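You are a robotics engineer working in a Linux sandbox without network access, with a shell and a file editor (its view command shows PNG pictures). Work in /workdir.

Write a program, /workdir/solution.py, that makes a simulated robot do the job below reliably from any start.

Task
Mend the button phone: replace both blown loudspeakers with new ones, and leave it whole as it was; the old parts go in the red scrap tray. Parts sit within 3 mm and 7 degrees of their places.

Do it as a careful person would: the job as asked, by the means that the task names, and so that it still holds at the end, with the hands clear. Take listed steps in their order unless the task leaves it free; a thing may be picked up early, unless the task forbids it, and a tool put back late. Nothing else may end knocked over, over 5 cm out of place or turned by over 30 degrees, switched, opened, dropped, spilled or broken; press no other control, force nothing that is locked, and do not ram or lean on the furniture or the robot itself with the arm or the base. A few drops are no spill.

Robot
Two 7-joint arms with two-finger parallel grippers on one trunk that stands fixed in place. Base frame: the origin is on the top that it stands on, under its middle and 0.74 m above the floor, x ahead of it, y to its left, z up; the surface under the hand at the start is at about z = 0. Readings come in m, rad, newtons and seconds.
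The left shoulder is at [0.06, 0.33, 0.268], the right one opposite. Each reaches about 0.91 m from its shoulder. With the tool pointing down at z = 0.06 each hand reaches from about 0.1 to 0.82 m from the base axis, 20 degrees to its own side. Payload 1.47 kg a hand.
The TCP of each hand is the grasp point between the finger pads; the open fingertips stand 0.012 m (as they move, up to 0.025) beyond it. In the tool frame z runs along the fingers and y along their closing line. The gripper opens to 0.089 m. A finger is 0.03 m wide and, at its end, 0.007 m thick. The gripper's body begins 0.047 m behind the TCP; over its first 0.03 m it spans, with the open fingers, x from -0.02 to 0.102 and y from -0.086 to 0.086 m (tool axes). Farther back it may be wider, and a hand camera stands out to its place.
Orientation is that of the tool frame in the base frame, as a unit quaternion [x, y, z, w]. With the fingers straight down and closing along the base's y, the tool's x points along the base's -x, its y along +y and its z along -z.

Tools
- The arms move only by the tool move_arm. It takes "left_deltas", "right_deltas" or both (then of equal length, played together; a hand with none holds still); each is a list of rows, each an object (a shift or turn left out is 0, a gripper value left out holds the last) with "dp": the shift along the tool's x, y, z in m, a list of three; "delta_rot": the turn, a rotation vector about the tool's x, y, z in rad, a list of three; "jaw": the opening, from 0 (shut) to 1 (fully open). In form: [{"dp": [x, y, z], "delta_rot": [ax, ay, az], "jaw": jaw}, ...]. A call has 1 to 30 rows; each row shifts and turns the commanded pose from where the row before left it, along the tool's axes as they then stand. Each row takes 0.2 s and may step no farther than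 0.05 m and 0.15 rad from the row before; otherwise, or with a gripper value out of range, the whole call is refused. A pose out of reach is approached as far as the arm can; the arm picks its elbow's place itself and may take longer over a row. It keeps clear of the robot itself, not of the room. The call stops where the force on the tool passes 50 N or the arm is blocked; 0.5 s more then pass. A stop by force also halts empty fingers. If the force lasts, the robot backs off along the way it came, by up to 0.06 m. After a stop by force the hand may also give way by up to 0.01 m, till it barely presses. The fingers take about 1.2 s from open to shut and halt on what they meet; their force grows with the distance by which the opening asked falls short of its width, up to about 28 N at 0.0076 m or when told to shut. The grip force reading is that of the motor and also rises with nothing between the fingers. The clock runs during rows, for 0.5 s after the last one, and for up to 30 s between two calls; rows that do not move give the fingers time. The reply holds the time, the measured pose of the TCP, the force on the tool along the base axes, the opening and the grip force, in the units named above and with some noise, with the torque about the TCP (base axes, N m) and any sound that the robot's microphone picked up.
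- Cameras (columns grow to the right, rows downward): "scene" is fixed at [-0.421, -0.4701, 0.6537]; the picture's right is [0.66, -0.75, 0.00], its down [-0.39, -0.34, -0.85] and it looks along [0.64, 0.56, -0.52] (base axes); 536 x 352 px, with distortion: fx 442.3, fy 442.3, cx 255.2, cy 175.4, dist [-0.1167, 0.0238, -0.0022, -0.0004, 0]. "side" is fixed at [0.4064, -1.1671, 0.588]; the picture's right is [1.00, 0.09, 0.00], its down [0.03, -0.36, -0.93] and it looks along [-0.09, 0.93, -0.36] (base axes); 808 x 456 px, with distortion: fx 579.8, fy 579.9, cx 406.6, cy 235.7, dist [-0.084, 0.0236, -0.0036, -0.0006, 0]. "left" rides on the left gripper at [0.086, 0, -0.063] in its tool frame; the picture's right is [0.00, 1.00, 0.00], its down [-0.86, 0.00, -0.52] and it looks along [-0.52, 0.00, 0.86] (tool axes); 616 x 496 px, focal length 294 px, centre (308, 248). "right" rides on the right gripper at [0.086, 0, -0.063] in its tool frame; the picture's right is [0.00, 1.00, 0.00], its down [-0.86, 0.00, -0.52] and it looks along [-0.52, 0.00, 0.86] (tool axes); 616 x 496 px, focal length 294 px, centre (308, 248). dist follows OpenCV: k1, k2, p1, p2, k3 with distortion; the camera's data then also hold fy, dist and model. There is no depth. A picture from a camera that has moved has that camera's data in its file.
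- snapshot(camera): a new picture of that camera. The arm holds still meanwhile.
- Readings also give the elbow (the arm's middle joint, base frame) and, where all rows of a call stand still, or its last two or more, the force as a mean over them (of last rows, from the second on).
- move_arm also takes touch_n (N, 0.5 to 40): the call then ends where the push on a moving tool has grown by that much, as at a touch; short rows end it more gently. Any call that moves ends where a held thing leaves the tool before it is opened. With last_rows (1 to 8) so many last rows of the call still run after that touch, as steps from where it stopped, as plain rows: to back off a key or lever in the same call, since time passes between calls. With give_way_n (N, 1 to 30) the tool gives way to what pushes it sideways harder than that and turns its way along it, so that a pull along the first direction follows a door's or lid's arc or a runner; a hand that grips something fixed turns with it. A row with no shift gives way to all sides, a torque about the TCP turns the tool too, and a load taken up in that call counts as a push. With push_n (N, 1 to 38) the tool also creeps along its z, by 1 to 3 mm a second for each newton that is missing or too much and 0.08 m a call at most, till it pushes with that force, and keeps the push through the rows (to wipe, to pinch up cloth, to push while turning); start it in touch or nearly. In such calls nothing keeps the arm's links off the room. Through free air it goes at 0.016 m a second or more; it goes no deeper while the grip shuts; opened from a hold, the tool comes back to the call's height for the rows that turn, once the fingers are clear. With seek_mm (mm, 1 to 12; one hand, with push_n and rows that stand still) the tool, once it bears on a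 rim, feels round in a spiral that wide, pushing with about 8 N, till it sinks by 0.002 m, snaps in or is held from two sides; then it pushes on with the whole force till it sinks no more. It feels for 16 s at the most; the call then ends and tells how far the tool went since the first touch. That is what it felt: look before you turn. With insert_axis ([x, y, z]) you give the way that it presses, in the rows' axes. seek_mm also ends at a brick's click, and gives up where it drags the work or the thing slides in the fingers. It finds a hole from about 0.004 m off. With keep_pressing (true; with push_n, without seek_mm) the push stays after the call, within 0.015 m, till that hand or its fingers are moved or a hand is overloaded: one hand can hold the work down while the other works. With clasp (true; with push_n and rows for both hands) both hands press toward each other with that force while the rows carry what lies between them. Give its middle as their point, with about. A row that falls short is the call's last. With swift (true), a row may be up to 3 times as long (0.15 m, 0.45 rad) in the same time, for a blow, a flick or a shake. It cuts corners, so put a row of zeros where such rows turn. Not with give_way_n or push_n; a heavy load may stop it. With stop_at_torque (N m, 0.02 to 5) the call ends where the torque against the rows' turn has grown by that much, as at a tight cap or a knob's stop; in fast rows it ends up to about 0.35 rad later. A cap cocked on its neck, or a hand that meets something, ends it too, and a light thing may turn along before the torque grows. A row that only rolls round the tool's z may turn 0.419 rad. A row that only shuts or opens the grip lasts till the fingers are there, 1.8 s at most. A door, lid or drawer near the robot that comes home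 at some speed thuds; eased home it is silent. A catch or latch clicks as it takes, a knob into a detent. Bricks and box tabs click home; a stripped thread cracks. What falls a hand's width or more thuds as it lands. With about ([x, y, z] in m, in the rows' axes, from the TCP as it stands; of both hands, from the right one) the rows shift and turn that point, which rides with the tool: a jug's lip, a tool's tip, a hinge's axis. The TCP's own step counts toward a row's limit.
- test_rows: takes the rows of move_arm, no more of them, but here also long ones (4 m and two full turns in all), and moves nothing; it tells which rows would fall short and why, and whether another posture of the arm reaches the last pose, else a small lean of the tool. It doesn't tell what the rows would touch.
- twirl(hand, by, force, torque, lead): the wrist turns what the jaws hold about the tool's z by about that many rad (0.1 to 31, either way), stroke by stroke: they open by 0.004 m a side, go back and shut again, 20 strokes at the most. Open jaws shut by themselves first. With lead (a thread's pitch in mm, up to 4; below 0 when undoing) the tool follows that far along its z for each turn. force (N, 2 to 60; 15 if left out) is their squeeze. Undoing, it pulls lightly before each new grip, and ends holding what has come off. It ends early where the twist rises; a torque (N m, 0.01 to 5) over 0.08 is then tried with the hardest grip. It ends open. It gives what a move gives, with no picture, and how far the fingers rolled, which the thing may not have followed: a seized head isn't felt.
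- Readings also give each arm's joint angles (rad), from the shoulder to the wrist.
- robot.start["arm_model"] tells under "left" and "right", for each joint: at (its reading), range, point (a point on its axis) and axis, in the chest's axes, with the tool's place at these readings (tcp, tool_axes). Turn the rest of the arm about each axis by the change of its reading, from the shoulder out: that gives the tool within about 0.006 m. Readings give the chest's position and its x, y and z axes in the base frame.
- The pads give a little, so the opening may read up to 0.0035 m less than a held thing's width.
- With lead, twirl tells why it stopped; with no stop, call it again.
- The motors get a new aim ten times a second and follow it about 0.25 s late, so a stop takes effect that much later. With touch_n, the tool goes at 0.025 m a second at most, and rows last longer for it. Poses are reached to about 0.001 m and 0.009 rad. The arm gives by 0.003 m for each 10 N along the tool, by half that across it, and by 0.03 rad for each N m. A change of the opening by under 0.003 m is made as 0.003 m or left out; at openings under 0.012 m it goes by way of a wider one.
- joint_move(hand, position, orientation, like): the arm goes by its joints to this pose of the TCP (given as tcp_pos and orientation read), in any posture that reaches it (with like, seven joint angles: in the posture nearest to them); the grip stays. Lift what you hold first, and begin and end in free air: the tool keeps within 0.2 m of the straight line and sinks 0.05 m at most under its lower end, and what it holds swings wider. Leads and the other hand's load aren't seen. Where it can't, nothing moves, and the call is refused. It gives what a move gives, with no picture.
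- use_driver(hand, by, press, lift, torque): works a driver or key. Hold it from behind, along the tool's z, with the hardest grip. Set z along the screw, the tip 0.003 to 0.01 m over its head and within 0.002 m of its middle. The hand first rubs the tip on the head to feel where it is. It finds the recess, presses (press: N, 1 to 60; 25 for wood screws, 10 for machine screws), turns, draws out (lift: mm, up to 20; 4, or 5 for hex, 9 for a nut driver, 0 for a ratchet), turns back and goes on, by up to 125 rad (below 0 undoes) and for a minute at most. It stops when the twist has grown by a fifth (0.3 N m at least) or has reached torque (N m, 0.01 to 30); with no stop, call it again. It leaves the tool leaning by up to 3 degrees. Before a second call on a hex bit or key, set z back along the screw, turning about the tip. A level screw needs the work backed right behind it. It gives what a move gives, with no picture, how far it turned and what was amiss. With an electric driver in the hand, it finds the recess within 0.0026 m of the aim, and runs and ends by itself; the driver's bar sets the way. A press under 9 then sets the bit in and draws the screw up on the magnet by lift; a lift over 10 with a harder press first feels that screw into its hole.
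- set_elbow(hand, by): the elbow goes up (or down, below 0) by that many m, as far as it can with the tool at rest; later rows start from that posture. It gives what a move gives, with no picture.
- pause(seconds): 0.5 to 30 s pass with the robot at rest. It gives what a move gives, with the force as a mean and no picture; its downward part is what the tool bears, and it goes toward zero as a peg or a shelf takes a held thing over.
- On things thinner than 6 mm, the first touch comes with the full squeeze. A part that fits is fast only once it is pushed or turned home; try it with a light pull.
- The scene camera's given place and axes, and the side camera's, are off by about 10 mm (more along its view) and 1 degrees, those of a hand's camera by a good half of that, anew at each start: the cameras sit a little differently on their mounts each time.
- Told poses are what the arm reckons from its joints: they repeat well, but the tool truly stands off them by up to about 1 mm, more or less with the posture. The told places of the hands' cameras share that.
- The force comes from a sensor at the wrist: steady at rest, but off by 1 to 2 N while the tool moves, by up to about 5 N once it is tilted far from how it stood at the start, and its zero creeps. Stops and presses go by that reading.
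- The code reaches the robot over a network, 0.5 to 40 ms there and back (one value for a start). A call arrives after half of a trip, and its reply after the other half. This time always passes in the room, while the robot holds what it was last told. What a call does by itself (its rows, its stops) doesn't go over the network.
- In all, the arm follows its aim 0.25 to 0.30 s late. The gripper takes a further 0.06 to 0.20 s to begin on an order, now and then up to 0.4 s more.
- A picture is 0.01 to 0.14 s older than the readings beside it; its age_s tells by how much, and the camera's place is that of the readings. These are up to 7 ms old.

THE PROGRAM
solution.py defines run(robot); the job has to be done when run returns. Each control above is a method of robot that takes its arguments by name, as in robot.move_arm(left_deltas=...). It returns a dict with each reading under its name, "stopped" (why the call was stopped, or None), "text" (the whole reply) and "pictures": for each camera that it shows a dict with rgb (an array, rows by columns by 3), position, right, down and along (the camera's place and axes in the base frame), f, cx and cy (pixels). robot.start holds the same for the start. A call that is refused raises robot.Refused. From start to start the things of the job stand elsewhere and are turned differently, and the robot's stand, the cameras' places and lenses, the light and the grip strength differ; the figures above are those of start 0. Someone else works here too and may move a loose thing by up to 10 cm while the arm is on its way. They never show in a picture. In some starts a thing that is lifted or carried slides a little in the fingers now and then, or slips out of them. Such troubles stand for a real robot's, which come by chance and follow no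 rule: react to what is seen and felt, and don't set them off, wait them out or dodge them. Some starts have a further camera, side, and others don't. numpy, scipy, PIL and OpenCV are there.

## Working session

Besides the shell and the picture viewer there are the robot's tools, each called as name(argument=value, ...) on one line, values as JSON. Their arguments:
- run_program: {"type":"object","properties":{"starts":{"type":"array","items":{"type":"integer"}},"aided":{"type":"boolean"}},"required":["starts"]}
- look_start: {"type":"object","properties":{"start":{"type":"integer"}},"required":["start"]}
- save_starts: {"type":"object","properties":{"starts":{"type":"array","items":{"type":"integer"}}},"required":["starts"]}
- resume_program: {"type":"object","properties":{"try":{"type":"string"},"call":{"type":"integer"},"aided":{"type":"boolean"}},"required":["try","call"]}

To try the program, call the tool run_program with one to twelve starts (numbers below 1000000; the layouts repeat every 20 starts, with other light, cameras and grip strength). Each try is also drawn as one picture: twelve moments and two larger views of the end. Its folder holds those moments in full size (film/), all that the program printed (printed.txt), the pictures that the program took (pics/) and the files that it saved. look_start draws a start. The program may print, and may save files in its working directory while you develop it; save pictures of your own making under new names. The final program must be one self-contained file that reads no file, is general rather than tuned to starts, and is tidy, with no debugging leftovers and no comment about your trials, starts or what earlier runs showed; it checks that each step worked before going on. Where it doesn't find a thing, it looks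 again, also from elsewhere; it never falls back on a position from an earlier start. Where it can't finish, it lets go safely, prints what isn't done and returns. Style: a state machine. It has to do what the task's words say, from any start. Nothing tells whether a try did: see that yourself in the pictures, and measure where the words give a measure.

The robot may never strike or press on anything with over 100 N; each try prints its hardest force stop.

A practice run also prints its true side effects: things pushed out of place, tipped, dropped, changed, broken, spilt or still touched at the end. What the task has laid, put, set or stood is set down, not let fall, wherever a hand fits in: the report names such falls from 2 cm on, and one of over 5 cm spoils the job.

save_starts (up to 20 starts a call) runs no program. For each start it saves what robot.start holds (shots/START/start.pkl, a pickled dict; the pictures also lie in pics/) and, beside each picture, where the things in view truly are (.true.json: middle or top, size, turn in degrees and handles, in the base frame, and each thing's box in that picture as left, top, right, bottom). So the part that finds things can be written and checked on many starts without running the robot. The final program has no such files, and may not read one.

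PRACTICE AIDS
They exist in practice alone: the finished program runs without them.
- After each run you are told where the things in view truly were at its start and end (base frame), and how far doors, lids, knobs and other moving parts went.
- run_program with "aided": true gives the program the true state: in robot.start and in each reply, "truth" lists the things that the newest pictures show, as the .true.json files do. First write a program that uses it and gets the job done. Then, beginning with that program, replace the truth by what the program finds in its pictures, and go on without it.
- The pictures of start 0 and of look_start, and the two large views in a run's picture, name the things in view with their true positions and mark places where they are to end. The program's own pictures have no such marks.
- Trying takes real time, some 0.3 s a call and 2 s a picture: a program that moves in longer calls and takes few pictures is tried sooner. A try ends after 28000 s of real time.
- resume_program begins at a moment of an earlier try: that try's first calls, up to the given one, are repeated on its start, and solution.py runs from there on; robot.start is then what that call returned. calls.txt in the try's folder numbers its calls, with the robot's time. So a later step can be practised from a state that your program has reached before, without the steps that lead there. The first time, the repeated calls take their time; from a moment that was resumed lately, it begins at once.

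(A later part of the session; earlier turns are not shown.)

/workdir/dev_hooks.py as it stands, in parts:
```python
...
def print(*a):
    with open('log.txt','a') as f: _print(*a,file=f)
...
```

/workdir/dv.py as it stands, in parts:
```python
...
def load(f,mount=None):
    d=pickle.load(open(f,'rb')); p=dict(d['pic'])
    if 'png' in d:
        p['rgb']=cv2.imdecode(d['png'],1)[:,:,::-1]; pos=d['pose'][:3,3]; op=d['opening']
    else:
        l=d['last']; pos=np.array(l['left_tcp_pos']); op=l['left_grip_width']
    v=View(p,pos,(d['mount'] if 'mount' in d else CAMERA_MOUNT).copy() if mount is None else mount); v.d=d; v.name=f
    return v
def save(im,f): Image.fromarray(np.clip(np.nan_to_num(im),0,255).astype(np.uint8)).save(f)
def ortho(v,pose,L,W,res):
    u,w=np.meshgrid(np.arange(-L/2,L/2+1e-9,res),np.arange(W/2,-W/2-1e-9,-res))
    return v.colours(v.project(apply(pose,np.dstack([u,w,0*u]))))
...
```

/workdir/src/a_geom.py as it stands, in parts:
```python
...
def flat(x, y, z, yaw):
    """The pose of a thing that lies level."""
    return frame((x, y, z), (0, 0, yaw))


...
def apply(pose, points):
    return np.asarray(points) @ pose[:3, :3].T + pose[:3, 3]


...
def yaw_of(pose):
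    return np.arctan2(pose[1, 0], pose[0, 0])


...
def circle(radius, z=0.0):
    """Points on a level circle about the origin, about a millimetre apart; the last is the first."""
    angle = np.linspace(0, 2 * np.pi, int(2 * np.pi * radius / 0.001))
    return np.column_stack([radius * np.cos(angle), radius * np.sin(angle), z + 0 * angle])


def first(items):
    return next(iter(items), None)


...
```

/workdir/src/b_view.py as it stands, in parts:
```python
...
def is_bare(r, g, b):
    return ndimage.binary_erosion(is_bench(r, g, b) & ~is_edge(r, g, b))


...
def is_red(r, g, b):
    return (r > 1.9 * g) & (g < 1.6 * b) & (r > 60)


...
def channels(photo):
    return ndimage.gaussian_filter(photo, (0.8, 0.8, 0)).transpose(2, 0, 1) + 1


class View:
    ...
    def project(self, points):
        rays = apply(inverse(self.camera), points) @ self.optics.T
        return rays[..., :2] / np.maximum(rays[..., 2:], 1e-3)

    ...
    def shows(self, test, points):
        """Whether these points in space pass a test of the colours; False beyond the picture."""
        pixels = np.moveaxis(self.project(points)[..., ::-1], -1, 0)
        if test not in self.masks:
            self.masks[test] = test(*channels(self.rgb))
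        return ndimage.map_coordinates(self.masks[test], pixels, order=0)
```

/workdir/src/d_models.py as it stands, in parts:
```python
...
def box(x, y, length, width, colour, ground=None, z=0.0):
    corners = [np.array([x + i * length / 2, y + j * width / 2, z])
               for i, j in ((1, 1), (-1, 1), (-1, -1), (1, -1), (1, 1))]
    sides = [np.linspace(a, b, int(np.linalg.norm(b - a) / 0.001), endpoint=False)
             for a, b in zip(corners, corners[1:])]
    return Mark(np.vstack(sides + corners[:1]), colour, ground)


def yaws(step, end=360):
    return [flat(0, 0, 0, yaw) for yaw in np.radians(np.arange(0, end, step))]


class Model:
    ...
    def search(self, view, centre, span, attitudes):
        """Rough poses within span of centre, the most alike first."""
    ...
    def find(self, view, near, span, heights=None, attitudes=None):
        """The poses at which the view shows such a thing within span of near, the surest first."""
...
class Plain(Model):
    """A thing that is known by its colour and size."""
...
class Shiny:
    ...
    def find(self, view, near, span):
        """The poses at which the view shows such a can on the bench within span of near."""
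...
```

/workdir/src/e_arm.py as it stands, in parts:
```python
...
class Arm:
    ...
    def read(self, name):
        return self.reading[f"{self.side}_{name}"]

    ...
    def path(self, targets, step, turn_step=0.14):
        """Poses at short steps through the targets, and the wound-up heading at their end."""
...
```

run_program(starts=[56,43,76,63,53,40,41,42,44,45,47,49], aided=true)

```text
start 56: the program ran to its end; ended at 465 s after 384 calls; force stops 0; side effects: none; picture: runs/030_start56/film.png
truly, at the start (base frame, m): new loudspeaker middle [0.333, 0.015, 0.01], turned -157.0 degrees; new loudspeaker middle [0.353, -0.153, 0.005], turned 105.0 degrees; button phone body middle [0.175, 0.16, 0.024], turned -90.0 degrees; green back cover middle [0.175, 0.16, 0.038], turned -90.0 degrees; red scrap tray top [0.175, -0.225, 0.004], turned -90.0 degrees; button phone leaflet middle [0.426, 0.297, 0.133], turned -89.0 degrees; spares board middle [0.286, -0.017, 0.004], turned -60.0 degrees
truly, at the end (base frame, m): new loudspeaker middle [0.176, 0.207, 0.035], turned -80.0 degrees; new loudspeaker middle [0.175, 0.11, 0.033], turned 35.0 degrees; button phone body middle [0.175, 0.16, 0.024], turned -90.0 degrees; grey inner cover middle [0.052, 0.112, 0.007], turned 0.0 degrees; green back cover middle [0.164, -0.047, 0.008], turned -90.0 degrees; button phone leaflet middle [0.426, 0.297, 0.133], turned -89.0 degrees; spares board middle [0.283, -0.019, 0.004], turned -60.0 degrees; mug middle [0.59, -0.46, 0.048], turned 50.0 degrees
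real 1131s; done 8; ['trouble: stopped in row 1 (left hand): the held thing left the tool; the commanded pose is', 'trouble: the fingers missed the new loudspeaker', 'trouble: the fingers missed the new loudspeaker', 'trouble: the fingers missed the new loudspeaker', 'trouble: the fingers missed the new loudspeaker', 'trouble: the fingers missed the new loudspeaker', 'trouble: the fingers missed the new loudspeaker', 'trouble: the fingers missed the new loudspeaker', 'trouble: the left hand did not arrive', 'NOT DONE: fit the new loudspeaker', 'NOT DONE: fit the inner cover', 'NOT DONE: fit the battery']

start 43: the program ran to its end; ended at 387 s after 288 calls; force stops 0; side effects: none; picture: runs/030_start43/film.png
truly, at the start (base frame, m): new loudspeaker middle [0.119, -0.209, 0.005], turned 42.0 degrees; new loudspeaker middle [0.332, -0.394, 0.005], turned -124.0 degrees; button phone body middle [0.223, -0.117, 0.024], turned -45.0 degrees; green back cover middle [0.223, -0.117, 0.038], turned -45.0 degrees; red scrap tray top [0.495, -0.389, 0.004], turned -45.0 degrees; button phone leaflet middle [0.413, -0.024, 0.133], turned -42.0 degrees; red scrap tray middle [0.495, -0.389, 0.013], turned -45.0 degrees; spares board middle [0.378, -0.272, 0.004], turned -45.0 degrees
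truly, at the end (base frame, m): new loudspeaker middle [0.257, -0.152, 0.033], turned -150.0 degrees; new loudspeaker middle [0.188, -0.082, 0.033], turned 115.0 degrees; button phone body middle [0.223, -0.117, 0.024], turned -45.0 degrees; green back cover middle [0.223, -0.117, 0.038], turned -45.0 degrees; red scrap tray top [0.495, -0.389, 0.004], turned -45.0 degrees; button phone leaflet middle [0.413, -0.024, 0.133], turned -42.0 degrees; spares board middle [0.378, -0.272, 0.004], turned -45.0 degrees
real 966s; done 11; ['trouble: stopped in row 10 (right hand): the held thing left the tool; the commanded pose ', 'trouble: the new loudspeaker sits badly between the fingers']

start 76: the program ran to its end; ended at 434 s after 399 calls; force stops 0; side effects: none; picture: runs/030_start76/film.png
truly, at the start (base frame, m): new loudspeaker middle [0.333, 0.015, 0.01], turned -157.0 degrees; new loudspeaker middle [0.353, -0.153, 0.005], turned 105.0 degrees; button phone body middle [0.175, 0.16, 0.024], turned -90.0 degrees; green back cover middle [0.175, 0.16, 0.038], turned -90.0 degrees; red scrap tray top [0.175, -0.225, 0.004], turned -90.0 degrees; button phone leaflet middle [0.426, 0.297, 0.133], turned -89.0 degrees; spares board middle [0.286, -0.017, 0.004], turned -60.0 degrees
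truly, at the end (base frame, m): new loudspeaker middle [0.175, 0.209, 0.033], turned 167.0 degrees; new loudspeaker middle [0.175, 0.111, 0.033], turned 109.0 degrees; button phone body middle [0.175, 0.16, 0.024], turned -90.0 degrees; green back cover middle [0.175, 0.16, 0.038], turned -90.0 degrees; blown loudspeaker middle [0.248, 0.474, 0.005], turned 70.0 degrees; red scrap tray top [0.182, -0.224, 0.004], turned -91.0 degrees; spares board middle [0.286, -0.017, 0.004], turned -60.0 degrees; button phone leaflet middle [0.426, 0.297, 0.133], turned -89.0 degrees; mug middle [0.59, -0.46, 0.048], turned 50.0 degrees
real 1111s; done 11; ['trouble: the fingers missed the blown loudspeaker', 'trouble: neither hand reaches the blown loudspeaker', 'trouble: the new loudspeaker sits badly between the fingers']

start 63: the program ran to its end; ended at 319 s after 285 calls; force stops 0; side effects: none; picture: runs/030_start63/film.png
truly, at the start (base frame, m): new loudspeaker middle [0.119, -0.209, 0.005], turned 42.0 degrees; new loudspeaker middle [0.332, -0.394, 0.005], turned -124.0 degrees; button phone body middle [0.223, -0.117, 0.024], turned -45.0 degrees; green back cover middle [0.223, -0.117, 0.038], turned -45.0 degrees; red scrap tray top [0.495, -0.389, 0.004], turned -45.0 degrees; button phone leaflet middle [0.413, -0.024, 0.133], turned -42.0 degrees; spares board middle [0.378, -0.272, 0.004], turned -45.0 degrees; red scrap tray middle [0.495, -0.389, 0.013], turned -45.0 degrees
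truly, at the end (base frame, m): new loudspeaker middle [0.258, -0.151, 0.033], turned -153.0 degrees; new loudspeaker middle [0.187, -0.082, 0.033], turned 113.0 degrees; thick phone battery middle [0.281, -0.311, 0.006], turned -45.0 degrees; button phone body middle [0.223, -0.117, 0.024], turned -45.0 degrees; grey inner cover middle [0.17, -0.129, 0.03], turned -17.0 degrees; green back cover middle [0.32, -0.492, 0.008], turned -45.0 degrees; blown loudspeaker middle [0.51, -0.408, 0.009], turned 135.0 degrees; blown loudspeaker middle [0.475, -0.372, 0.009], turned -45.0 degrees; red scrap tray top [0.495, -0.389, 0.004], turned -45.0 degrees; button phone leaflet middle [0.413, -0.024, 0.133], turned -42.0 degrees; red scrap tray middle [0.495, -0.389, 0.013], turned -45.0 degrees; spares board middle [0.378, -0.272, 0.004], turned -45.0 degrees
real 804s; done 8; ['trouble: the new loudspeaker sits badly between the fingers', 'trouble: stopped in row 13 (right hand): the held thing left the tool; the commanded pose ', 'trouble: the back cover could not be seen from enough sides', 'trouble: the back cover could not be seen from enough sides', 'trouble: the back cover could not be seen from enough sides', 'trouble: the back cover could not be seen from enough sides', 'trouble: the back cover could not be seen from enough sides', 'trouble: the back cover could not be seen from enough sides', 'trouble: the back cover could not be seen from enough sides', 'trouble: the back cover could not be seen from enough sides', 'NOT DONE: lay aside the inner cover', 'NOT DONE: fit the inner cover']

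start 53: the program ran to its end; ended at 281 s after 233 calls; force stops 0; side effects: none; picture: runs/030_start53/film.png
truly, at the start (base frame, m): new loudspeaker middle [0.391, -0.107, 0.005], turned 121.0 degrees; new loudspeaker middle [0.308, 0.01, 0.005], turned 41.0 degrees; button phone body middle [0.225, 0.11, 0.024], turned -90.0 degrees; green back cover middle [0.225, 0.11, 0.038], turned -90.0 degrees; red scrap tray top [0.225, -0.275, 0.004], turned -90.0 degrees; button phone leaflet middle [0.501, 0.225, 0.133], turned -79.0 degrees; spares board middle [0.225, -0.11, 0.004], turned -90.0 degrees; red scrap tray middle [0.225, -0.275, 0.013], turned -90.0 degrees
truly, at the end (base frame, m): new loudspeaker middle [0.225, 0.061, 0.033], turned 116.0 degrees; new loudspeaker middle [0.225, 0.159, 0.033], turned 33.0 degrees; button phone body middle [0.225, 0.11, 0.024], turned -90.0 degrees; green back cover middle [0.225, 0.11, 0.038], turned -90.0 degrees; blown loudspeaker middle [0.221, -0.242, 0.009], turned -90.0 degrees; blown loudspeaker middle [0.255, -0.262, 0.009], turned -3.0 degrees; red scrap tray top [0.225, -0.275, 0.004], turned -90.0 degrees; spares board middle [0.225, -0.11, 0.004], turned -90.0 degrees; button phone leaflet middle [0.501, 0.225, 0.133], turned -79.0 degrees; mug middle [0.64, -0.51, 0.048], turned 50.0 degrees
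real 644s; done 10; []

start 40: the program ran to its end; ended at 281 s after 238 calls; force stops 0; side effects: none; picture: runs/030_start40/film.png
truly, at the start (base frame, m): new loudspeaker middle [0.077, -0.058, 0.005], turned 178.0 degrees; new loudspeaker middle [0.397, 0.078, 0.005], turned 174.0 degrees; button phone body middle [0.275, 0.16, 0.024], turned -90.0 degrees; green back cover middle [0.275, 0.16, 0.038], turned -90.0 degrees; red scrap tray top [0.275, -0.225, 0.004], turned -90.0 degrees; spares board middle [0.275, -0.06, 0.004], turned -90.0 degrees; button phone leaflet middle [0.638, 0.102, 0.133], turned -96.0 degrees; red scrap tray middle [0.275, -0.225, 0.013], turned -90.0 degrees
truly, at the end (base frame, m): new loudspeaker middle [0.275, 0.111, 0.033], turned 123.0 degrees; new loudspeaker middle [0.275, 0.209, 0.033], turned 159.0 degrees; button phone body middle [0.275, 0.16, 0.024], turned -90.0 degrees; green back cover middle [0.275, 0.16, 0.038], turned -90.0 degrees; spares board middle [0.275, -0.06, 0.004], turned -90.0 degrees; button phone leaflet middle [0.638, 0.102, 0.133], turned -96.0 degrees
real 643s; done 10; []

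start 41: the program ran to its end; ended at 325 s after 262 calls; force stops 0; side effects: none; picture: runs/030_start41/film.png
truly, at the start (base frame, m): new loudspeaker middle [0.368, 0.085, 0.005], turned 137.0 degrees; new loudspeaker middle [0.327, -0.031, 0.013], turned 176.0 degrees; button phone body middle [0.275, 0.16, 0.024], turned -90.0 degrees; green back cover middle [0.275, 0.16, 0.038], turned -90.0 degrees; red scrap tray top [0.275, -0.225, 0.004], turned -90.0 degrees; button phone leaflet middle [0.525, 0.102, 0.133], turned -94.0 degrees; spares board middle [0.273, -0.059, 0.004], turned -105.0 degrees; red scrap tray middle [0.275, -0.225, 0.013], turned -90.0 degrees
truly, at the end (base frame, m): new loudspeaker middle [0.275, 0.111, 0.033], turned -156.0 degrees; new loudspeaker middle [0.275, 0.208, 0.033], turned -170.0 degrees; button phone body middle [0.275, 0.16, 0.024], turned -90.0 degrees; green back cover middle [0.275, 0.16, 0.038], turned -90.0 degrees; red scrap tray top [0.275, -0.225, 0.004], turned -90.0 degrees; button phone leaflet middle [0.525, 0.102, 0.133], turned -94.0 degrees; spares board middle [0.273, -0.059, 0.004], turned -105.0 degrees
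real 733s; done 10; ['trouble: stopped in row 11 (left hand): the held thing left the tool; the commanded pose i', 'trouble: the fingers missed the new loudspeaker']

start 42: the program ran to its end; ended at 339 s after 278 calls; force stops 0; side effects: none; picture: runs/030_start42/film.png
truly, at the start (base frame, m): new loudspeaker middle [0.177, 0.205, 0.005], turned -161.0 degrees; new loudspeaker middle [0.337, 0.189, 0.005], turned -98.0 degrees; button phone body middle [0.275, 0.16, 0.024], turned -90.0 degrees; green back cover middle [0.275, 0.16, 0.038], turned -90.0 degrees; red scrap tray top [0.275, -0.225, 0.004], turned -90.0 degrees; spares board middle [0.275, -0.06, 0.004], turned -90.0 degrees; button phone leaflet middle [0.507, 0.29, 0.133], turned -86.0 degrees; red scrap tray middle [0.275, -0.225, 0.013], turned -90.0 degrees
truly, at the end (base frame, m): new loudspeaker middle [0.274, 0.111, 0.033], turned -166.0 degrees; new loudspeaker middle [0.275, 0.208, 0.033], turned -65.0 degrees; button phone body middle [0.275, 0.16, 0.024], turned -90.0 degrees; green back cover middle [0.275, 0.16, 0.038], turned -91.0 degrees; red scrap tray top [0.275, -0.225, 0.004], turned -90.0 degrees; button phone leaflet middle [0.507, 0.29, 0.133], turned -86.0 degrees; spares board middle [0.275, -0.06, 0.004], turned -90.0 degrees
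real 791s; done 11; ['trouble: the new loudspeaker sits badly between the fingers', 'trouble: the fingers missed the new loudspeaker']

start 44: the program ran to its end; ended at 292 s after 233 calls; force stops 0; side effects: none; picture: runs/030_start44/film.png
truly, at the start (base frame, m): new loudspeaker middle [0.44, -0.016, 0.005], turned -156.0 degrees; new loudspeaker middle [0.207, -0.018, 0.013], turned -41.0 degrees; button phone body middle [0.275, 0.16, 0.024], turned -90.0 degrees; green back cover middle [0.275, 0.16, 0.038], turned -90.0 degrees; red scrap tray top [0.275, -0.225, 0.004], turned -90.0 degrees; button phone leaflet middle [0.547, 0.257, 0.133], turned -88.0 degrees; red scrap tray middle [0.275, -0.225, 0.013], turned -90.0 degrees; spares board middle [0.2, -0.068, 0.004], turned -82.0 degrees
truly, at the end (base frame, m): new loudspeaker middle [0.275, 0.209, 0.033], turned -137.0 degrees; new loudspeaker middle [0.275, 0.111, 0.033], turned -50.0 degrees; button phone body middle [0.275, 0.16, 0.024], turned -90.0 degrees; green back cover middle [0.275, 0.16, 0.038], turned -90.0 degrees; red scrap tray top [0.275, -0.225, 0.004], turned -90.0 degrees; button phone leaflet middle [0.547, 0.257, 0.133], turned -88.0 degrees; spares board middle [0.2, -0.068, 0.004], turned -82.0 degrees
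real 674s; done 10; []

start 45: the program ran to its end; ended at 323 s after 260 calls; force stops 0; side effects: none; picture: runs/030_start45/film.png
truly, at the start (base frame, m): new loudspeaker middle [0.403, 0.01, 0.011], turned -7.0 degrees; new loudspeaker middle [0.294, -0.106, 0.013], turned -173.0 degrees; button phone body middle [0.275, 0.16, 0.024], turned -90.0 degrees; green back cover middle [0.275, 0.16, 0.038], turned -90.0 degrees; red scrap tray top [0.275, -0.225, 0.004], turned -90.0 degrees; button phone leaflet middle [0.644, 0.233, 0.133], turned -91.0 degrees; spares board middle [0.348, -0.052, 0.004], turned -105.0 degrees; red scrap tray middle [0.275, -0.225, 0.013], turned -90.0 degrees
truly, at the end (base frame, m): new loudspeaker middle [0.275, 0.209, 0.033], turned -170.0 degrees; new loudspeaker middle [0.274, 0.111, 0.033], turned 165.0 degrees; button phone body middle [0.275, 0.16, 0.024], turned -90.0 degrees; green back cover middle [0.275, 0.16, 0.038], turned -90.0 degrees; blown loudspeaker middle [0.279, -0.249, 0.009], turned -90.0 degrees; blown loudspeaker middle [0.279, -0.203, 0.009], turned -90.0 degrees; red scrap tray top [0.275, -0.225, 0.004], turned -90.0 degrees; spares board middle [0.348, -0.052, 0.004], turned -105.0 degrees; button phone leaflet middle [0.644, 0.233, 0.133], turned -91.0 degrees
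real 750s; done 11; ['trouble: the new loudspeaker sits badly between the fingers']

start 47: the program ran to its end; ended at 291 s after 238 calls; force stops 0; side effects: none; picture: runs/030_start47/film.png
truly, at the start (base frame, m): new loudspeaker middle [0.102, 0.138, 0.005], turned -169.0 degrees; new loudspeaker middle [0.192, 0.139, 0.005], turned -70.0 degrees; button phone body middle [0.275, 0.16, 0.024], turned -90.0 degrees; green back cover middle [0.275, 0.16, 0.038], turned -90.0 degrees; red scrap tray top [0.275, -0.225, 0.004], turned -90.0 degrees; button phone leaflet middle [0.616, 0.135, 0.133], turned -100.0 degrees; spares board middle [0.275, -0.06, 0.004], turned -90.0 degrees; red scrap tray middle [0.275, -0.225, 0.013], turned -90.0 degrees
truly, at the end (base frame, m): new loudspeaker middle [0.275, 0.209, 0.033], turned -129.0 degrees; new loudspeaker middle [0.275, 0.111, 0.033], turned -121.0 degrees; button phone body middle [0.275, 0.16, 0.024], turned -90.0 degrees; green back cover middle [0.275, 0.16, 0.038], turned -90.0 degrees; red scrap tray top [0.275, -0.225, 0.004], turned -90.0 degrees; spares board middle [0.275, -0.06, 0.004], turned -90.0 degrees; button phone leaflet middle [0.616, 0.135, 0.133], turned -100.0 degrees; mug middle [0.69, -0.46, 0.048], turned 50.0 degrees
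real 669s; done 10; []

start 49: the program ran to its end; ended at 298 s after 238 calls; force stops 0; side effects: none; picture: runs/030_start49/film.png
truly, at the start (base frame, m): new loudspeaker middle [0.153, 0.15, 0.005], turned -142.0 degrees; new loudspeaker middle [0.187, -0.095, 0.013], turned -140.0 degrees; button phone body middle [0.275, 0.16, 0.024], turned -90.0 degrees; green back cover middle [0.275, 0.16, 0.038], turned -90.0 degrees; red scrap tray top [0.275, -0.225, 0.004], turned -90.0 degrees; button phone leaflet middle [0.548, 0.24, 0.133], turned -73.0 degrees; red scrap tray middle [0.275, -0.225, 0.013], turned -90.0 degrees; spares board middle [0.175, -0.025, 0.004], turned -99.0 degrees
truly, at the end (base frame, m): new loudspeaker middle [0.275, 0.209, 0.033], turned -125.0 degrees; new loudspeaker middle [0.275, 0.112, 0.033], turned 155.0 degrees; button phone body middle [0.275, 0.16, 0.024], turned -90.0 degrees; green back cover middle [0.275, 0.16, 0.038], turned -90.0 degrees; blown loudspeaker middle [0.279, -0.25, 0.009], turned -90.0 degrees; blown loudspeaker middle [0.281, -0.206, 0.009], turned -90.0 degrees; red scrap tray top [0.275, -0.225, 0.004], turned -90.0 degrees; spares board middle [0.175, -0.025, 0.004], turned -99.0 degrees; button phone leaflet middle [0.548, 0.24, 0.133], turned -73.0 degrees
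real 668s; done 10; []
```

```bash
cd /workdir; f(){ sed -e 's/array(//g; s/loudspeaker//; s/  */ /g; s/\[ /[/g; s/the commanded pose is now the measured one//' | cut -c1-200; }; awk 'f{print} /^done: fit/{f=1}' runs/030_start56/log.txt | f | head -75
```

```text
289s locate new left
 look v035 [([0.333, 0.015, 0.01], -157.0, 33), ([0.175, 0.11, 0.033], 35.0, 0)]
 recognise ([338.5, 16.7, 19.6, 22.9, 26.9, 39.7]), '', '')
 look v036 [([0.333, 0.015, 0.01], -157.0, 33), ([0.175, 0.11, 0.033], 35.0, 0)]
 recognise ([337.2, 15.1, 17.4, -1. , 30.4, 38.2]), '', '')
 look v037 [([0.333, 0.015, 0.01], -157.0, 33), ([0.175, 0.11, 0.033], 35.0, 0)]
 recognise ([336.6, 16.2, 16.7, 13.7, 31.4, 38.4]), '', '')
300s grip new left
 304.3 {'touch_n': 4} [334.1 15.6 36.3] [0.1, -0.2, 0.0] 0.0335
 305.7 row 1 (left hand): the held thing left the tool;  [333.9 15.7 36.1] [0.1, 0.4, -0.2] 0.0
trouble: the fingers missed the new 
307s recover new left
308s locate new left
 look v038 [([0.336, 0.013, 0.005], -137.0, 0), ([0.175, 0.11, 0.033], 35.0, 0)]
 recognise ([335.6, 12. , 10. , -0.2, -0. , 84.5]), '', '')
 look v039 [([0.336, 0.013, 0.005], -137.0, 0), ([0.175, 0.11, 0.033], 35.0, 0)]
 recognise ([335.5, 12. , 10. , -0.4, 0.1, 84.5]), '', '')
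314s grip new left
 318.4 {'touch_n': 4} row 7 (left hand): touch [335.2 11.5 32.8] [0.2, 0.0, 0.2] 0.0338
trouble: the fingers missed the new 
322s recover new left
323s locate new left
 look v040 [([0.339, 0.014, 0.005], -135.0, 0), ([0.175, 0.11, 0.033], 35.0, 0)]
 recognise ([338.6, 14. , 10. , -0.7, -1.4, 84.5]), '', '')
325s grip new left
 329.7 {'touch_n': 4} row 7 (left hand): touch [339.5 13.3 33. ] [0.3, 0.2, 0.3] 0.0338
 331.7 row 1 (left hand): the held thing left the tool;  [338.8 14.3 34.5] [-0.5, -0.3, 2.3] 0.0
trouble: the fingers missed the new 
333s recover new left
334s locate new left
 look v041 [([0.335, 0.015, 0.005], -135.0, 0), ([0.175, 0.11, 0.033], 35.0, 0)]
 recognise ([335.2, 14.9, 10. , -0.1, -1. , 84.5]), '', '')
341s grip new left
 344.4 {'touch_n': 4} row 7 (left hand): touch [335.6 14.6 33.2] [0.0, 1.8, 5.1] 0.0338
trouble: the fingers missed the new 
348s recover new left
349s locate new left
 look v042 [([0.336, 0.015, 0.005], -136.0, 0), ([0.175, 0.11, 0.033], 35.0, 0)]
 recognise ([336.3, 14.6, 10. , -0.7, -0.7, 84.5]), '', '')
357s grip new left
 360.8 {'touch_n': 4} row 7 (left hand): touch [336.8 13.9 32.9] [0.0, 0.0, 0.3] 0.0338
trouble: the fingers missed the new 
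364s recover new left
365s locate new left
 look v043 [([0.337, 0.014, 0.005], -137.0, 0), ([0.175, 0.11, 0.033], 35.0, 0)]
 recognise ([336.2, 13.6, 10. , -0.5, 0.3, 84.5]), '', '')
375s grip new left
 378.2 {'touch_n': 4} row 7 (left hand): touch [336.2 13.9 32.8] [-0.1, 0.5, 0.7] 0.0338
trouble: the fingers missed the new 
382s recover new left
383s locate new left
 look v044 [([0.337, 0.014, 0.005], -139.0, 0), ([0.175, 0.11, 0.033], 35.0, 0)]
 recognise ([336.6, 13.3, 10. , -0.3, -0.2, 84.5]), '', '')
396s grip new left
 399.2 {'touch_n': 4} row 7 (left hand): touch [337.1 5.3 32.8] [0.4, 0.0, -0.1] 0.0338
trouble: the fingers missed the new 
403s recover new left
404s locate new left
 look v045 [([0.34, 0.014, 0.005], -140.0, 0), ([0.175, 0.11, 0.033], 35.0, 0)]
 recognise ([339.9, 12.6, 10. , -0.5, -0.4, 84.5]), '', '')
417s grip new left
 425.0 {'touch_n': 4} [346.7 17.4 30.2] [0.1, 0.2, -0.1] 0.0338
429s insert new left
 look v046 [([0.176, 0.209, 0.054], -84.0, 0), ([0.175, 0.11, 0.033], 35.0, 0)]
 look_at_grip [8.5 -0. -19.7 -0.1 0.2 0. ]
 435.8 {'touch_n': 3.0} row 6 (left hand): touch [178.6 216.9 61.1] [-0.1, 0.7, 0.3] 0.022
 off home [0.3 3.4 3.9 -0.4 0.3 -0.1]
 feel_depth [7.7 0. -20.5 -0.1 0.2 0. ]
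 439.0 {'touch_n': 3.0} row 5 (left hand): touch [176.7 215.5 61.2] [-0.7, 0.5, 1.0] 0.022
 off home [0.9 1.5 3.2 -0.4 0.3 -0.1]
 442.6 {'touch_n': 3.0} row 7 (left hand): touch [176.7 214.7 61.3] [-0.1, 0.1, -0.2] 0.0216
 off home [1.8 1.5 3.3 -0.3 0.2 -0.1]
 446.1 {'touch_n': 3.0} row 6 (left hand): touch [176.4 215.6 61.4] [0.0, 0.2, 0.0] 0.0216
 off home [0.8 1.2 3.4 -0.4 0.3 -0.1]
 450.3 {'touch_n': 3.0} row 6 (left hand): touch [175.8 214.4 61.3] [0.2, 0.5, -0.2] 0.0216
```

```bash
cd /workdir; f(){ sed -e 's/array(//g; s/loudspeaker//; s/  */ /g; s/\[ /[/g; s/the commanded pose is now the measured one//' | cut -c1-170; }; awk 'f{print} /^done: lay aside the inner/{f=1}' runs/030_start76/log.txt | f | awk '/no reach/{n++; if(n>3) next} !/no reach/{if(n>3) print "   ...",n; n=0} {print}' | head -90
```

```text
125s locate blown left
 set_elbow 127.1 None [-0. -0.4 -0.5 0.3 -0.1 -0.2]
 look v017 [([0.175, 0.209, 0.033], -90.0, 0), ([0.175, 0.111, 0.033], -90.0, 0)]
 recognise ([175.2, 111. , 38.8, 0. , 0. , -90.1]), 'home', [0., 0., 0., 0., 0., 0.]))
131s grip blown left
 134.1 {'touch_n': 4} [174.9 110.8 59. ] [0.2, -0.1, 0.1] 0.0343
138s scrap blown left
 no reach left [185.2 -203.2 115. ] -90 0.0
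 no reach left [185.2 -247.2 115. ] -90 0.0
 no reach left [173.2 -203.2 115. ] -90 0.0
   ... 4
 look v018 [([0.197, -0.204, 0.052], -90.0, 0)]
 find_tray [185.2 -228. 12.5 0. 0. 90. ]
 145.2 {'touch_n': 4} [196.7 -205.7 37.7] [0.2, 0.1, -0.1] 0.0221
 147.1 {'touch_n': 3.0} row 7 (left hand): touch [196.8 -206.2 34.8] [0.1, 0.2, 0.6] 0.0221
 set_down [197.2 -206. 14. 0. 0. -90. ]
 look v019 [([0.203, -0.205, 0.009], -91.0, 0)]
done: scrap the blown 
150s locate blown left
 look v020 [([0.175, 0.209, 0.033], -90.0, 0)]
 recognise ([175.3, 209. , 38.8, 0. , 0. , -90.1]), 'home', [0., 0., 0., 0., 0., 0.]))
154s grip blown left
 156.4 {'touch_n': 4} [176. 208.4 58.3] [0.1, -0.2, 0.0] 0.0336
160s scrap blown left
 no reach left [185.2 -250.6 115. ] -90 0.0
 no reach left [173.2 -250.6 115. ] -90 0.0
 no reach left [197.2 -250.6 115. ] -90 0.0
   ... 12
160s lay_aside blown left
 set_elbow 161.6 None [-0.2 0.3 0. 0. -0.1 0. ]
 set_elbow 163.4 None [-0. -0.1 -0. 0.2 -0.1 0.1]
 set_elbow 165.4 None [0.1 -0.1 0.2 0.1 -0. 0. ]
 set_elbow 167.2 None [0.2 -0. -0.1 0. -0.1 0.1]
 set_elbow 169.0 None [0.1 0.2 0.3 -0. 0.1 0.2]
 set_elbow 170.8 None [-0.1 -0.1 -0.1 0.1 0.1 0.1]
 set_elbow 172.9 None [-0.1 -0.1 0. -0.2 -0. 0.1]
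 set_elbow 174.8 None [-0.2 0.1 0.2 -0.1 -0.1 0.2]
 set_elbow 177.5 None [-0. -0. -0.2 -0. 0.1 0.2]
 set_elbow 179.7 None [0.3 0.4 0.1 -0.1 0.1 0.1]
 set_elbow 181.9 None [-0.8 0.1 0.2 0. -0. 0.2]
 look_at_grip [-0.6 -0. -19.5 -0. 0.2 -0. ]
 187.9 {'touch_n': 4} [271.8 392.3 32.8] [0.0, -0.2, 0.0] 0.0221
 189.7 {'touch_n': 3.0} row 6 (left hand): touch [272. 392.3 30.2] [0.3, -0.2, 0.3] 0.0221
 set_down [272. 392. 10. 0. 0. 89.9]
done: lay aside the blown 
192s locate blown left
 look v021 [([0.272, 0.392, 0.005], 90.0, 0), ([0.203, -0.205, 0.009], -91.0, 0)]
 look v022 [([0.272, 0.392, 0.005], 90.0, 0)]
 look v023 [([0.272, 0.392, 0.005], 90.0, 0)]
 look v024 [([0.272, 0.392, 0.005], 90.0, 0), ([0.203, -0.205, 0.009], -91.0, 0)]
 look v025 [([0.272, 0.392, 0.005], 90.0, 0), ([0.203, -0.205, 0.009], -91.0, 0)]
 look v026 [([0.272, 0.392, 0.005], 90.0, 0), ([0.203, -0.205, 0.009], -91.0, 0)]
 calibrate ([164.5, -63.9, 15.3, 0. , 0. , -90.1]), [2.2, -3.7, 3.2, -0.3, -0.2, 0.1]))
 no reach right [272. 392. 29.7] 105 0.0
 no reach right [272. 392. 29.7] 150 0.0
 no reach right [272. 392. 29.7] 60 0.0
   ... 12
 detour [[162.8, -94.9, 105. ]), [224. , 198.3, 98.1]), [276.5, 375.3, 105. ]), [276.5, 375.3, 90. ])]
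 look v027 [([0.272, 0.392, 0.005], 90.0, 0)]
 recognise ([270.5, 392. , 10. , 0. , 0. , 0. ]), '', '')
225s grip blown right
 no reach right [270.5 392. 29.7] 105 0.0
 no reach right [270.5 392. 29.7] 150 0.0
 no reach right [270.5 392. 29.7] 60 0.0
   ... 12
 228.5 {'touch_n': 4} [271.9 386.4 29.3] [-0.2, 0.0, 0.8] 0.0336
trouble: the fingers missed the blown 
231s recover blown right
232s locate blown right
 no reach right [270.5 392. 29.7] 150 0.0
 no reach right [270.5 392. 29.7] 75 0.0
 no reach right [270.5 392. 29.7] -165 0.0
   ... 11
 look v028 [([0.248, 0.474, 0.005], 70.0, 0)]
 recognise ([251. , 471.5, 10. , 0. , 0. , 0. ]), '', '')
 no reach right [251. 471.5 29.7] 75 0.0
 no reach right [251. 471.5 29.7] 135 0.0
 no reach right [251. 471.5 29.7] 30 0.0
   ... 16
235s change_hands blown right
trouble: neither hand reaches the blown 
235s recover new right
236s locate new right
 237.7 ['right hand out of reach, approached as far as the arm can: row 6 (row 6: the arm is stretched; short by 0.025 m and 0.0 rad)'] [265.3 374.2 299.5] [0.0, 0.1, 0.4
 look v029 [([0.333, 0.015, 0.01], -157.0, 33), ([0.353, -0.153, 0.005], 105.0, 0)]
 recognise ([352.7, -152.5, 10. , -0.3, -0.6, 68.1]), '', '')
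250s grip new left
 256.0 {'touch_n': 4} [352.8 -152.8 30.1] [0.2, 0.1, 0.2] 0.0336
260s insert new left
 look v030 [([0.333, 0.015, 0.01], -157.0, 33), ([0.175, 0.11, 0.054], 110.0, 0)]
```

```bash
cd /workdir; f(){ sed -e 's/array(//g; s/loudspeaker//; s/  */ /g; s/\[ /[/g; s/the commanded pose is now the measured one//' | cut -c1-170; }; awk 'f{print} /^done: fit/{c++; if(c==2)f=1}' runs/030_start63/log.txt | f | head -50; grep -A6 "lay_aside" runs/030_start63/log.txt | grep set_down | f
```

```text
283s locate inner cover right
 look v031 [([0.077, -0.147, 0.007], 45.0, 0)]
 recognise ([76.4, -146.7, 13.2, -0.2, -0.2, 45.2]), '', '')
288s grip inner cover right
 291.3 {'touch_n': 4} [111.5 -111.7 27.3] [0.0, -0.3, -0.1] 0.0625
296s insert inner cover right
 set_elbow 297.4 None [-0.3 0.3 0.6 0.1 0.1 -0. ]
 300.3 row 13 (right hand): the held thing left the tool;  [248.8 -149.3 75.6] [-0.2, -0.4, -0.4] 0.0249
trouble: stopped in row 13 (right hand): the held thing left the tool; 
300s recover inner cover right
301s locate inner cover right
 look v032 [([0.17, -0.129, 0.03], -17.0, 25)]
 recognise ([167.8, -130.6, 35.4, 22.3, -12.5, -17.3]), '', '')
 no reach right [209. -149.2 59.3] -15 0.45
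 no reach right [209. -149.2 59.3] 165 0.45
 no reach right [117.7 -120.9 37.8] -15 0.45
 no reach right [117.7 -120.9 37.8] 165 0.45
303s change_hands inner cover right
303s locate inner cover right
 no reach left [320. -492. 90.] -45 0.0
 no reach left [320. -492. 90.] 18 0.0
 no reach left [289. -502.1 82.5] 18 0.45
 no reach left [320. -492. 90.] -108 0.0
 no reach left [341.2 -513.2 90. ] -45 0.0
 no reach left [298.8 -470.8 90. ] -45 0.0
trouble: the back cover could not be seen from enough sides
315s recover inner cover left
315s locate inner cover left
 no reach left [320. -492. 90.] -45 0.0
 no reach left [320. -492. 90.] 18 0.0
 no reach left [289. -502.1 82.5] 18 0.45
 no reach left [320. -492. 90.] -108 0.0
 no reach left [341.2 -513.2 90. ] -45 0.0
 no reach left [298.8 -470.8 90. ] -45 0.0
trouble: the back cover could not be seen from enough sides
315s recover inner cover left
315s locate inner cover left
 no reach left [320. -492. 90.] -45 0.0
 no reach left [320. -492. 90.] 18 0.0
 no reach left [289. -502.1 82.5] 18 0.45
 no reach left [320. -492. 90.] -108 0.0
 no reach left [341.2 -513.2 90. ] -45 0.0
 no reach left [298.8 -470.8 90. ] -45 0.0
trouble: the back cover could not be seen from enough sides
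315s recover inner cover left
315s locate inner cover left
 no reach left [320. -492. 90.] -45 0.0
 no reach left [320. -492. 90.] 18 0.0
 no reach left [289. -502.1 82.5] 18 0.45
 no reach left [320. -492. 90.] -108 0.0
 set_down [320. -492. 15. 0. 0. -44.9]
 set_down [280. -312. 11. 0. 0. -44.9]
 set_down [76. -148. 13.5 0. 0. 45.1]
```

```bash
cd /workdir; cat > tmp/c6.py <<'P'
exec(open('/workdir/dv.py').read())
np.set_printoptions(suppress=True,precision=3,linewidth=200)
rows=[[],[]]
def bare_patches(r,g,b): return ndimage.label(is_bare(r,g,b))[0]
for f,c in (('030_start56/v038',(.336,.013)),('030_start56/v039',(.336,.013)),('030_start56/v043',(.337,.014)),('026_start46/v030',(.236,.003))):
    v=load('runs/%s.pkl'%f); P=flat(*c,0,0); L=.1; res=.0003
    im=ortho(v,P,L,L,res)
    u,w=np.meshgrid(np.arange(-L/2,L/2+1e-9,res),np.arange(L/2,-L/2-1e-9,-res))
    lab=v.shows(bare_patches,apply(P,np.dstack([u,w,0*u])))
    col=np.random.RandomState(1).randint(60,255,(lab.max()+1,3)); col[0]=0
    m=col[lab].astype(np.float32)
    for a in (im,m):
        for r in (.011,.02,.03): cv2.circle(a,(167,167),int(r/res),(255,255,0),1)
    rows[0].append(im); rows[1].append(m)
v=load('runs/030_start76/v018.pkl'); t=cv2.resize(v.rgb,None,fx=.9,fy=.9); m=cv2.resize(is_red(*channels(v.rgb))[...,None]*np.float32([255,255,255]),None,fx=.9,fy=.9)
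top=np.vstack([np.hstack(r) for r in rows]); bot=np.hstack([t,m]); bot=np.pad(bot,((0,0),(0,top.shape[1]-bot.shape[1]),(0,0)))
save(np.vstack([top,bot]),'tmp/a.png')
P
python tmp/c6.py
```

```text
(no output)
```

View /workdir/tmp/a.png

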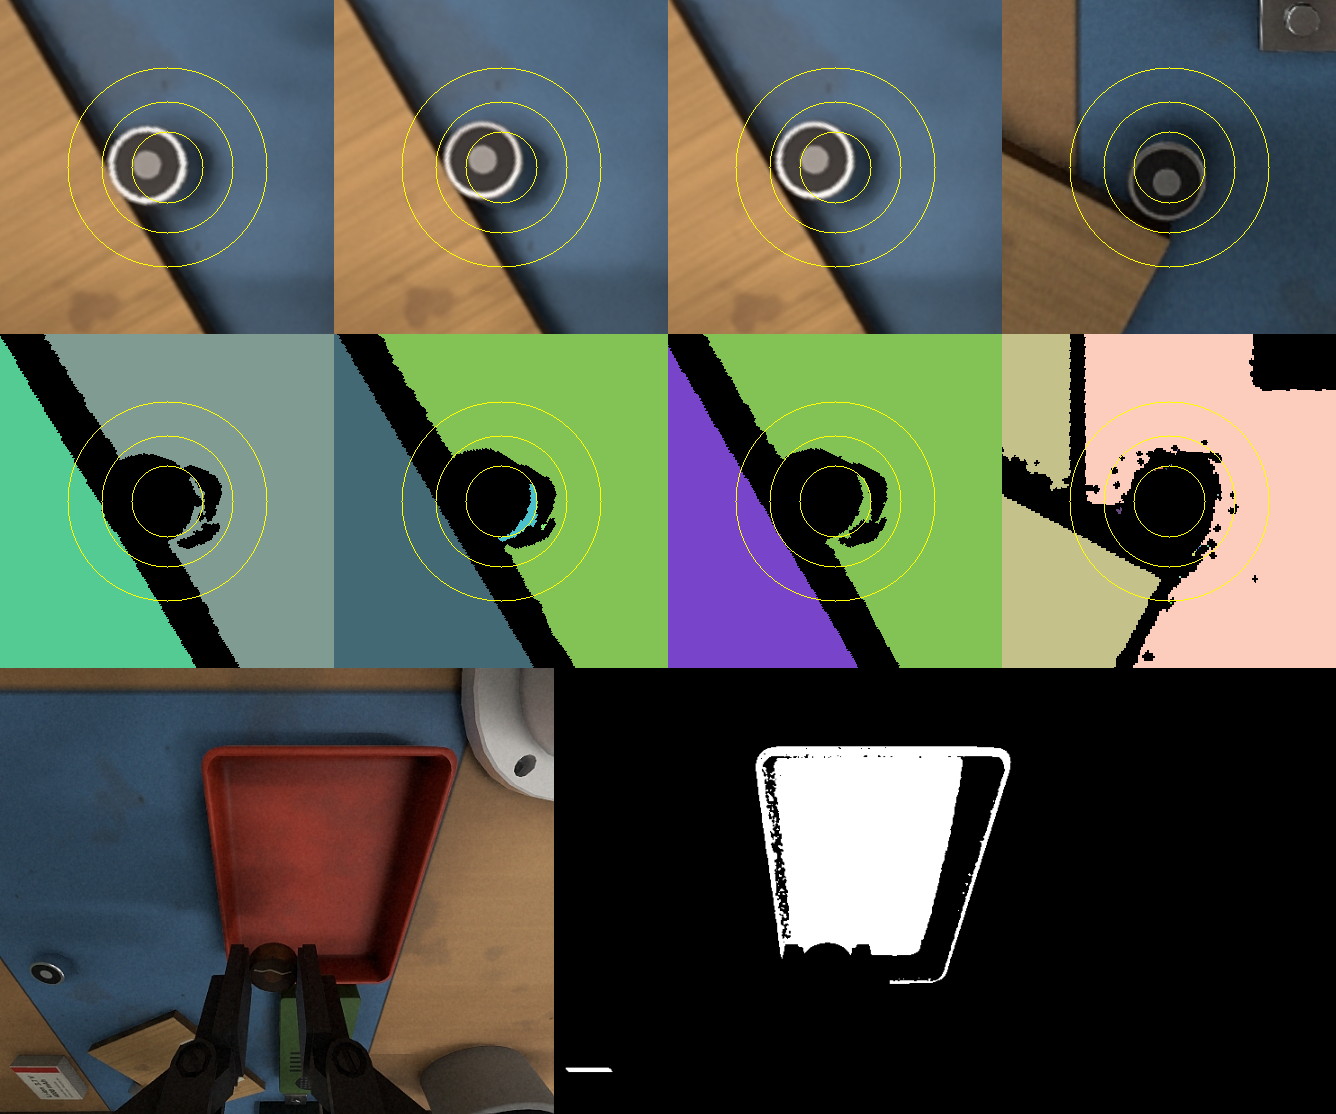

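```bash
cd /workdir; cat > tmp/t8.py <<'P'
exec(open('/workdir/dv.py').read())
np.set_printoptions(suppress=True,precision=1,linewidth=200)
import re
V=[]
for run in sorted(glob.glob('runs/02[689]_start*')+glob.glob('runs/030_start*')):
    if not os.path.exists(run+'/log.txt'): continue
    L=open(run+'/log.txt').read().split('\n')
    for i,l in enumerate(L):
        if 'find_tray' in l:
            m=re.search(r'v(\d+)',[x for x in L[:i] if 'look v' in x][-1]); v=load(f'{run}/v{m.group(1)}.pkl')
            T=[t for t in v.d['truth'] or [] if 'tray' in t['name']]
            if T: t=T[0]; V.append((v,np.array((t.get('centre') or t.get('top'))[:2]),t['yaw']))
print(len(V))
for thr in (60,35,25):
  for z in (.0125,.02,.025):
    def red(r,g,b): return (r>1.9*g)&(g<1.6*b)&(r>thr)
    M=Plain((0.13,0.10,0.025),0.003,yaws(7.5,180),red); E=[]
    for v,c,yaw in V:
        p=first(M.find(v,flat(*c+(.0013,-.0021),z,0),.15))
        E.append((np.nan,)*3 if p is None else (*(p[:2,3]-c)*1e3,(np.degrees(yaw_of(p))-yaw+90)%180-90))
    E=np.array(E); print(thr,z,'miss',np.isnan(E[:,0]).sum(),'mean',np.nanmean(E,0),'sd',np.nanstd(E,0),'max',np.nanmax(abs(E),0))
P
python tmp/t8.py
```

```text
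50
60 0.0125 miss 0 mean [ 3.7 -1.3  0. ] sd [5.2 3.8 2.1] max [13.3 12.9  8.5]
60 0.02 miss 0 mean [ 1.2 -1.9  0.2] sd [3.9 4.  1.1] max [13.3 17.1  7.5]
60 0.025 miss 0 mean [ 1.  -2.1  0. ] sd [3.3 4.8 0.2] max [16.3 20.1  1. ]
35 0.0125 miss 0 mean [ 1.5 -1.3 -0.3] sd [5.  2.9 1.5] max [10.3 10.6  7.5]
35 0.02 miss 0 mean [ 0.9 -1.8 -0.1] sd [3.4 3.3 0.9] max [13.3 14.1  6.5]
35 0.025 miss 0 mean [ 1.1 -2.1  0. ] sd [3.3 3.1 0.2] max [16.3 10.6  1. ]
25 0.0125 miss 0 mean [ 1.3 -1.2  0. ] sd [4.7 2.8 0.2] max [10.3 10.6  1. ]
25 0.02 miss 0 mean [ 0.9 -1.8 -0.1] sd [3.4 3.3 0.9] max [13.3 14.1  6.5]
25 0.025 miss 0 mean [ 1.1 -2.2  0. ] sd [3.3 3.2 0.2] max [16.3 10.6  1. ]
```

```bash
cd /workdir; cat >> tmp/t8.py <<'P'
P
sed -i 's/^for thr in (60,35,25):/for thr in (35,):/; s/for z in (.0125,.02,.025):/for z in (.025,):/' tmp/t8.py; cat >> tmp/t8.py <<'P'
err=np.hypot(E[:,0],E[:,1]); o=np.argsort(-err); print(err[o][:14])
ims=[]
for i in o[:6]:
    v,c,yaw=V[i]; print(v.name,E[i],c); im=np.ascontiguousarray(v.rgb)
    pts=v.project(apply(flat(*c,.025,np.radians(yaw)),box(0,0,.13,.1,None).outline))
    cv2.polylines(im,[pts.astype(np.int32)],True,(0,255,0)); ims.append(cv2.resize(im,None,fx=.7,fy=.7))
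save(np.vstack([np.hstack(ims[:3]),np.hstack(ims[3:])]),'tmp/a.png')
P
python tmp/t8.py
```

```text
50
35 0.025 miss 0 mean [ 1.1 -2.1  0. ] sd [3.3 3.1 0.2] max [16.3 10.6  1. ]
[16.4 14.4 10.5  8.3  8.3  8.2  7.6  5.4  5.4  5.4  5.3  5.3  5.3  5.3]
runs/028_start36/v028.pkl [16.3 -2.1  1. ] [ 0.2 -0.2]
runs/026_start23/v018.pkl [ 9.8 10.6  0. ] [ 0.5 -0.4]
runs/030_start56/v030.pkl [10.3 -2.1  1. ] [ 0.2 -0.2]
runs/029_start58/v021.pkl [-1.7 -8.1  0. ] [ 0.2 -0.2]
runs/030_start42/v021.pkl [-1.7 -8.1  0. ] [ 0.3 -0.2]
runs/030_start47/v021.pkl [ 1.3 -8.1  0. ] [ 0.3 -0.2]
```

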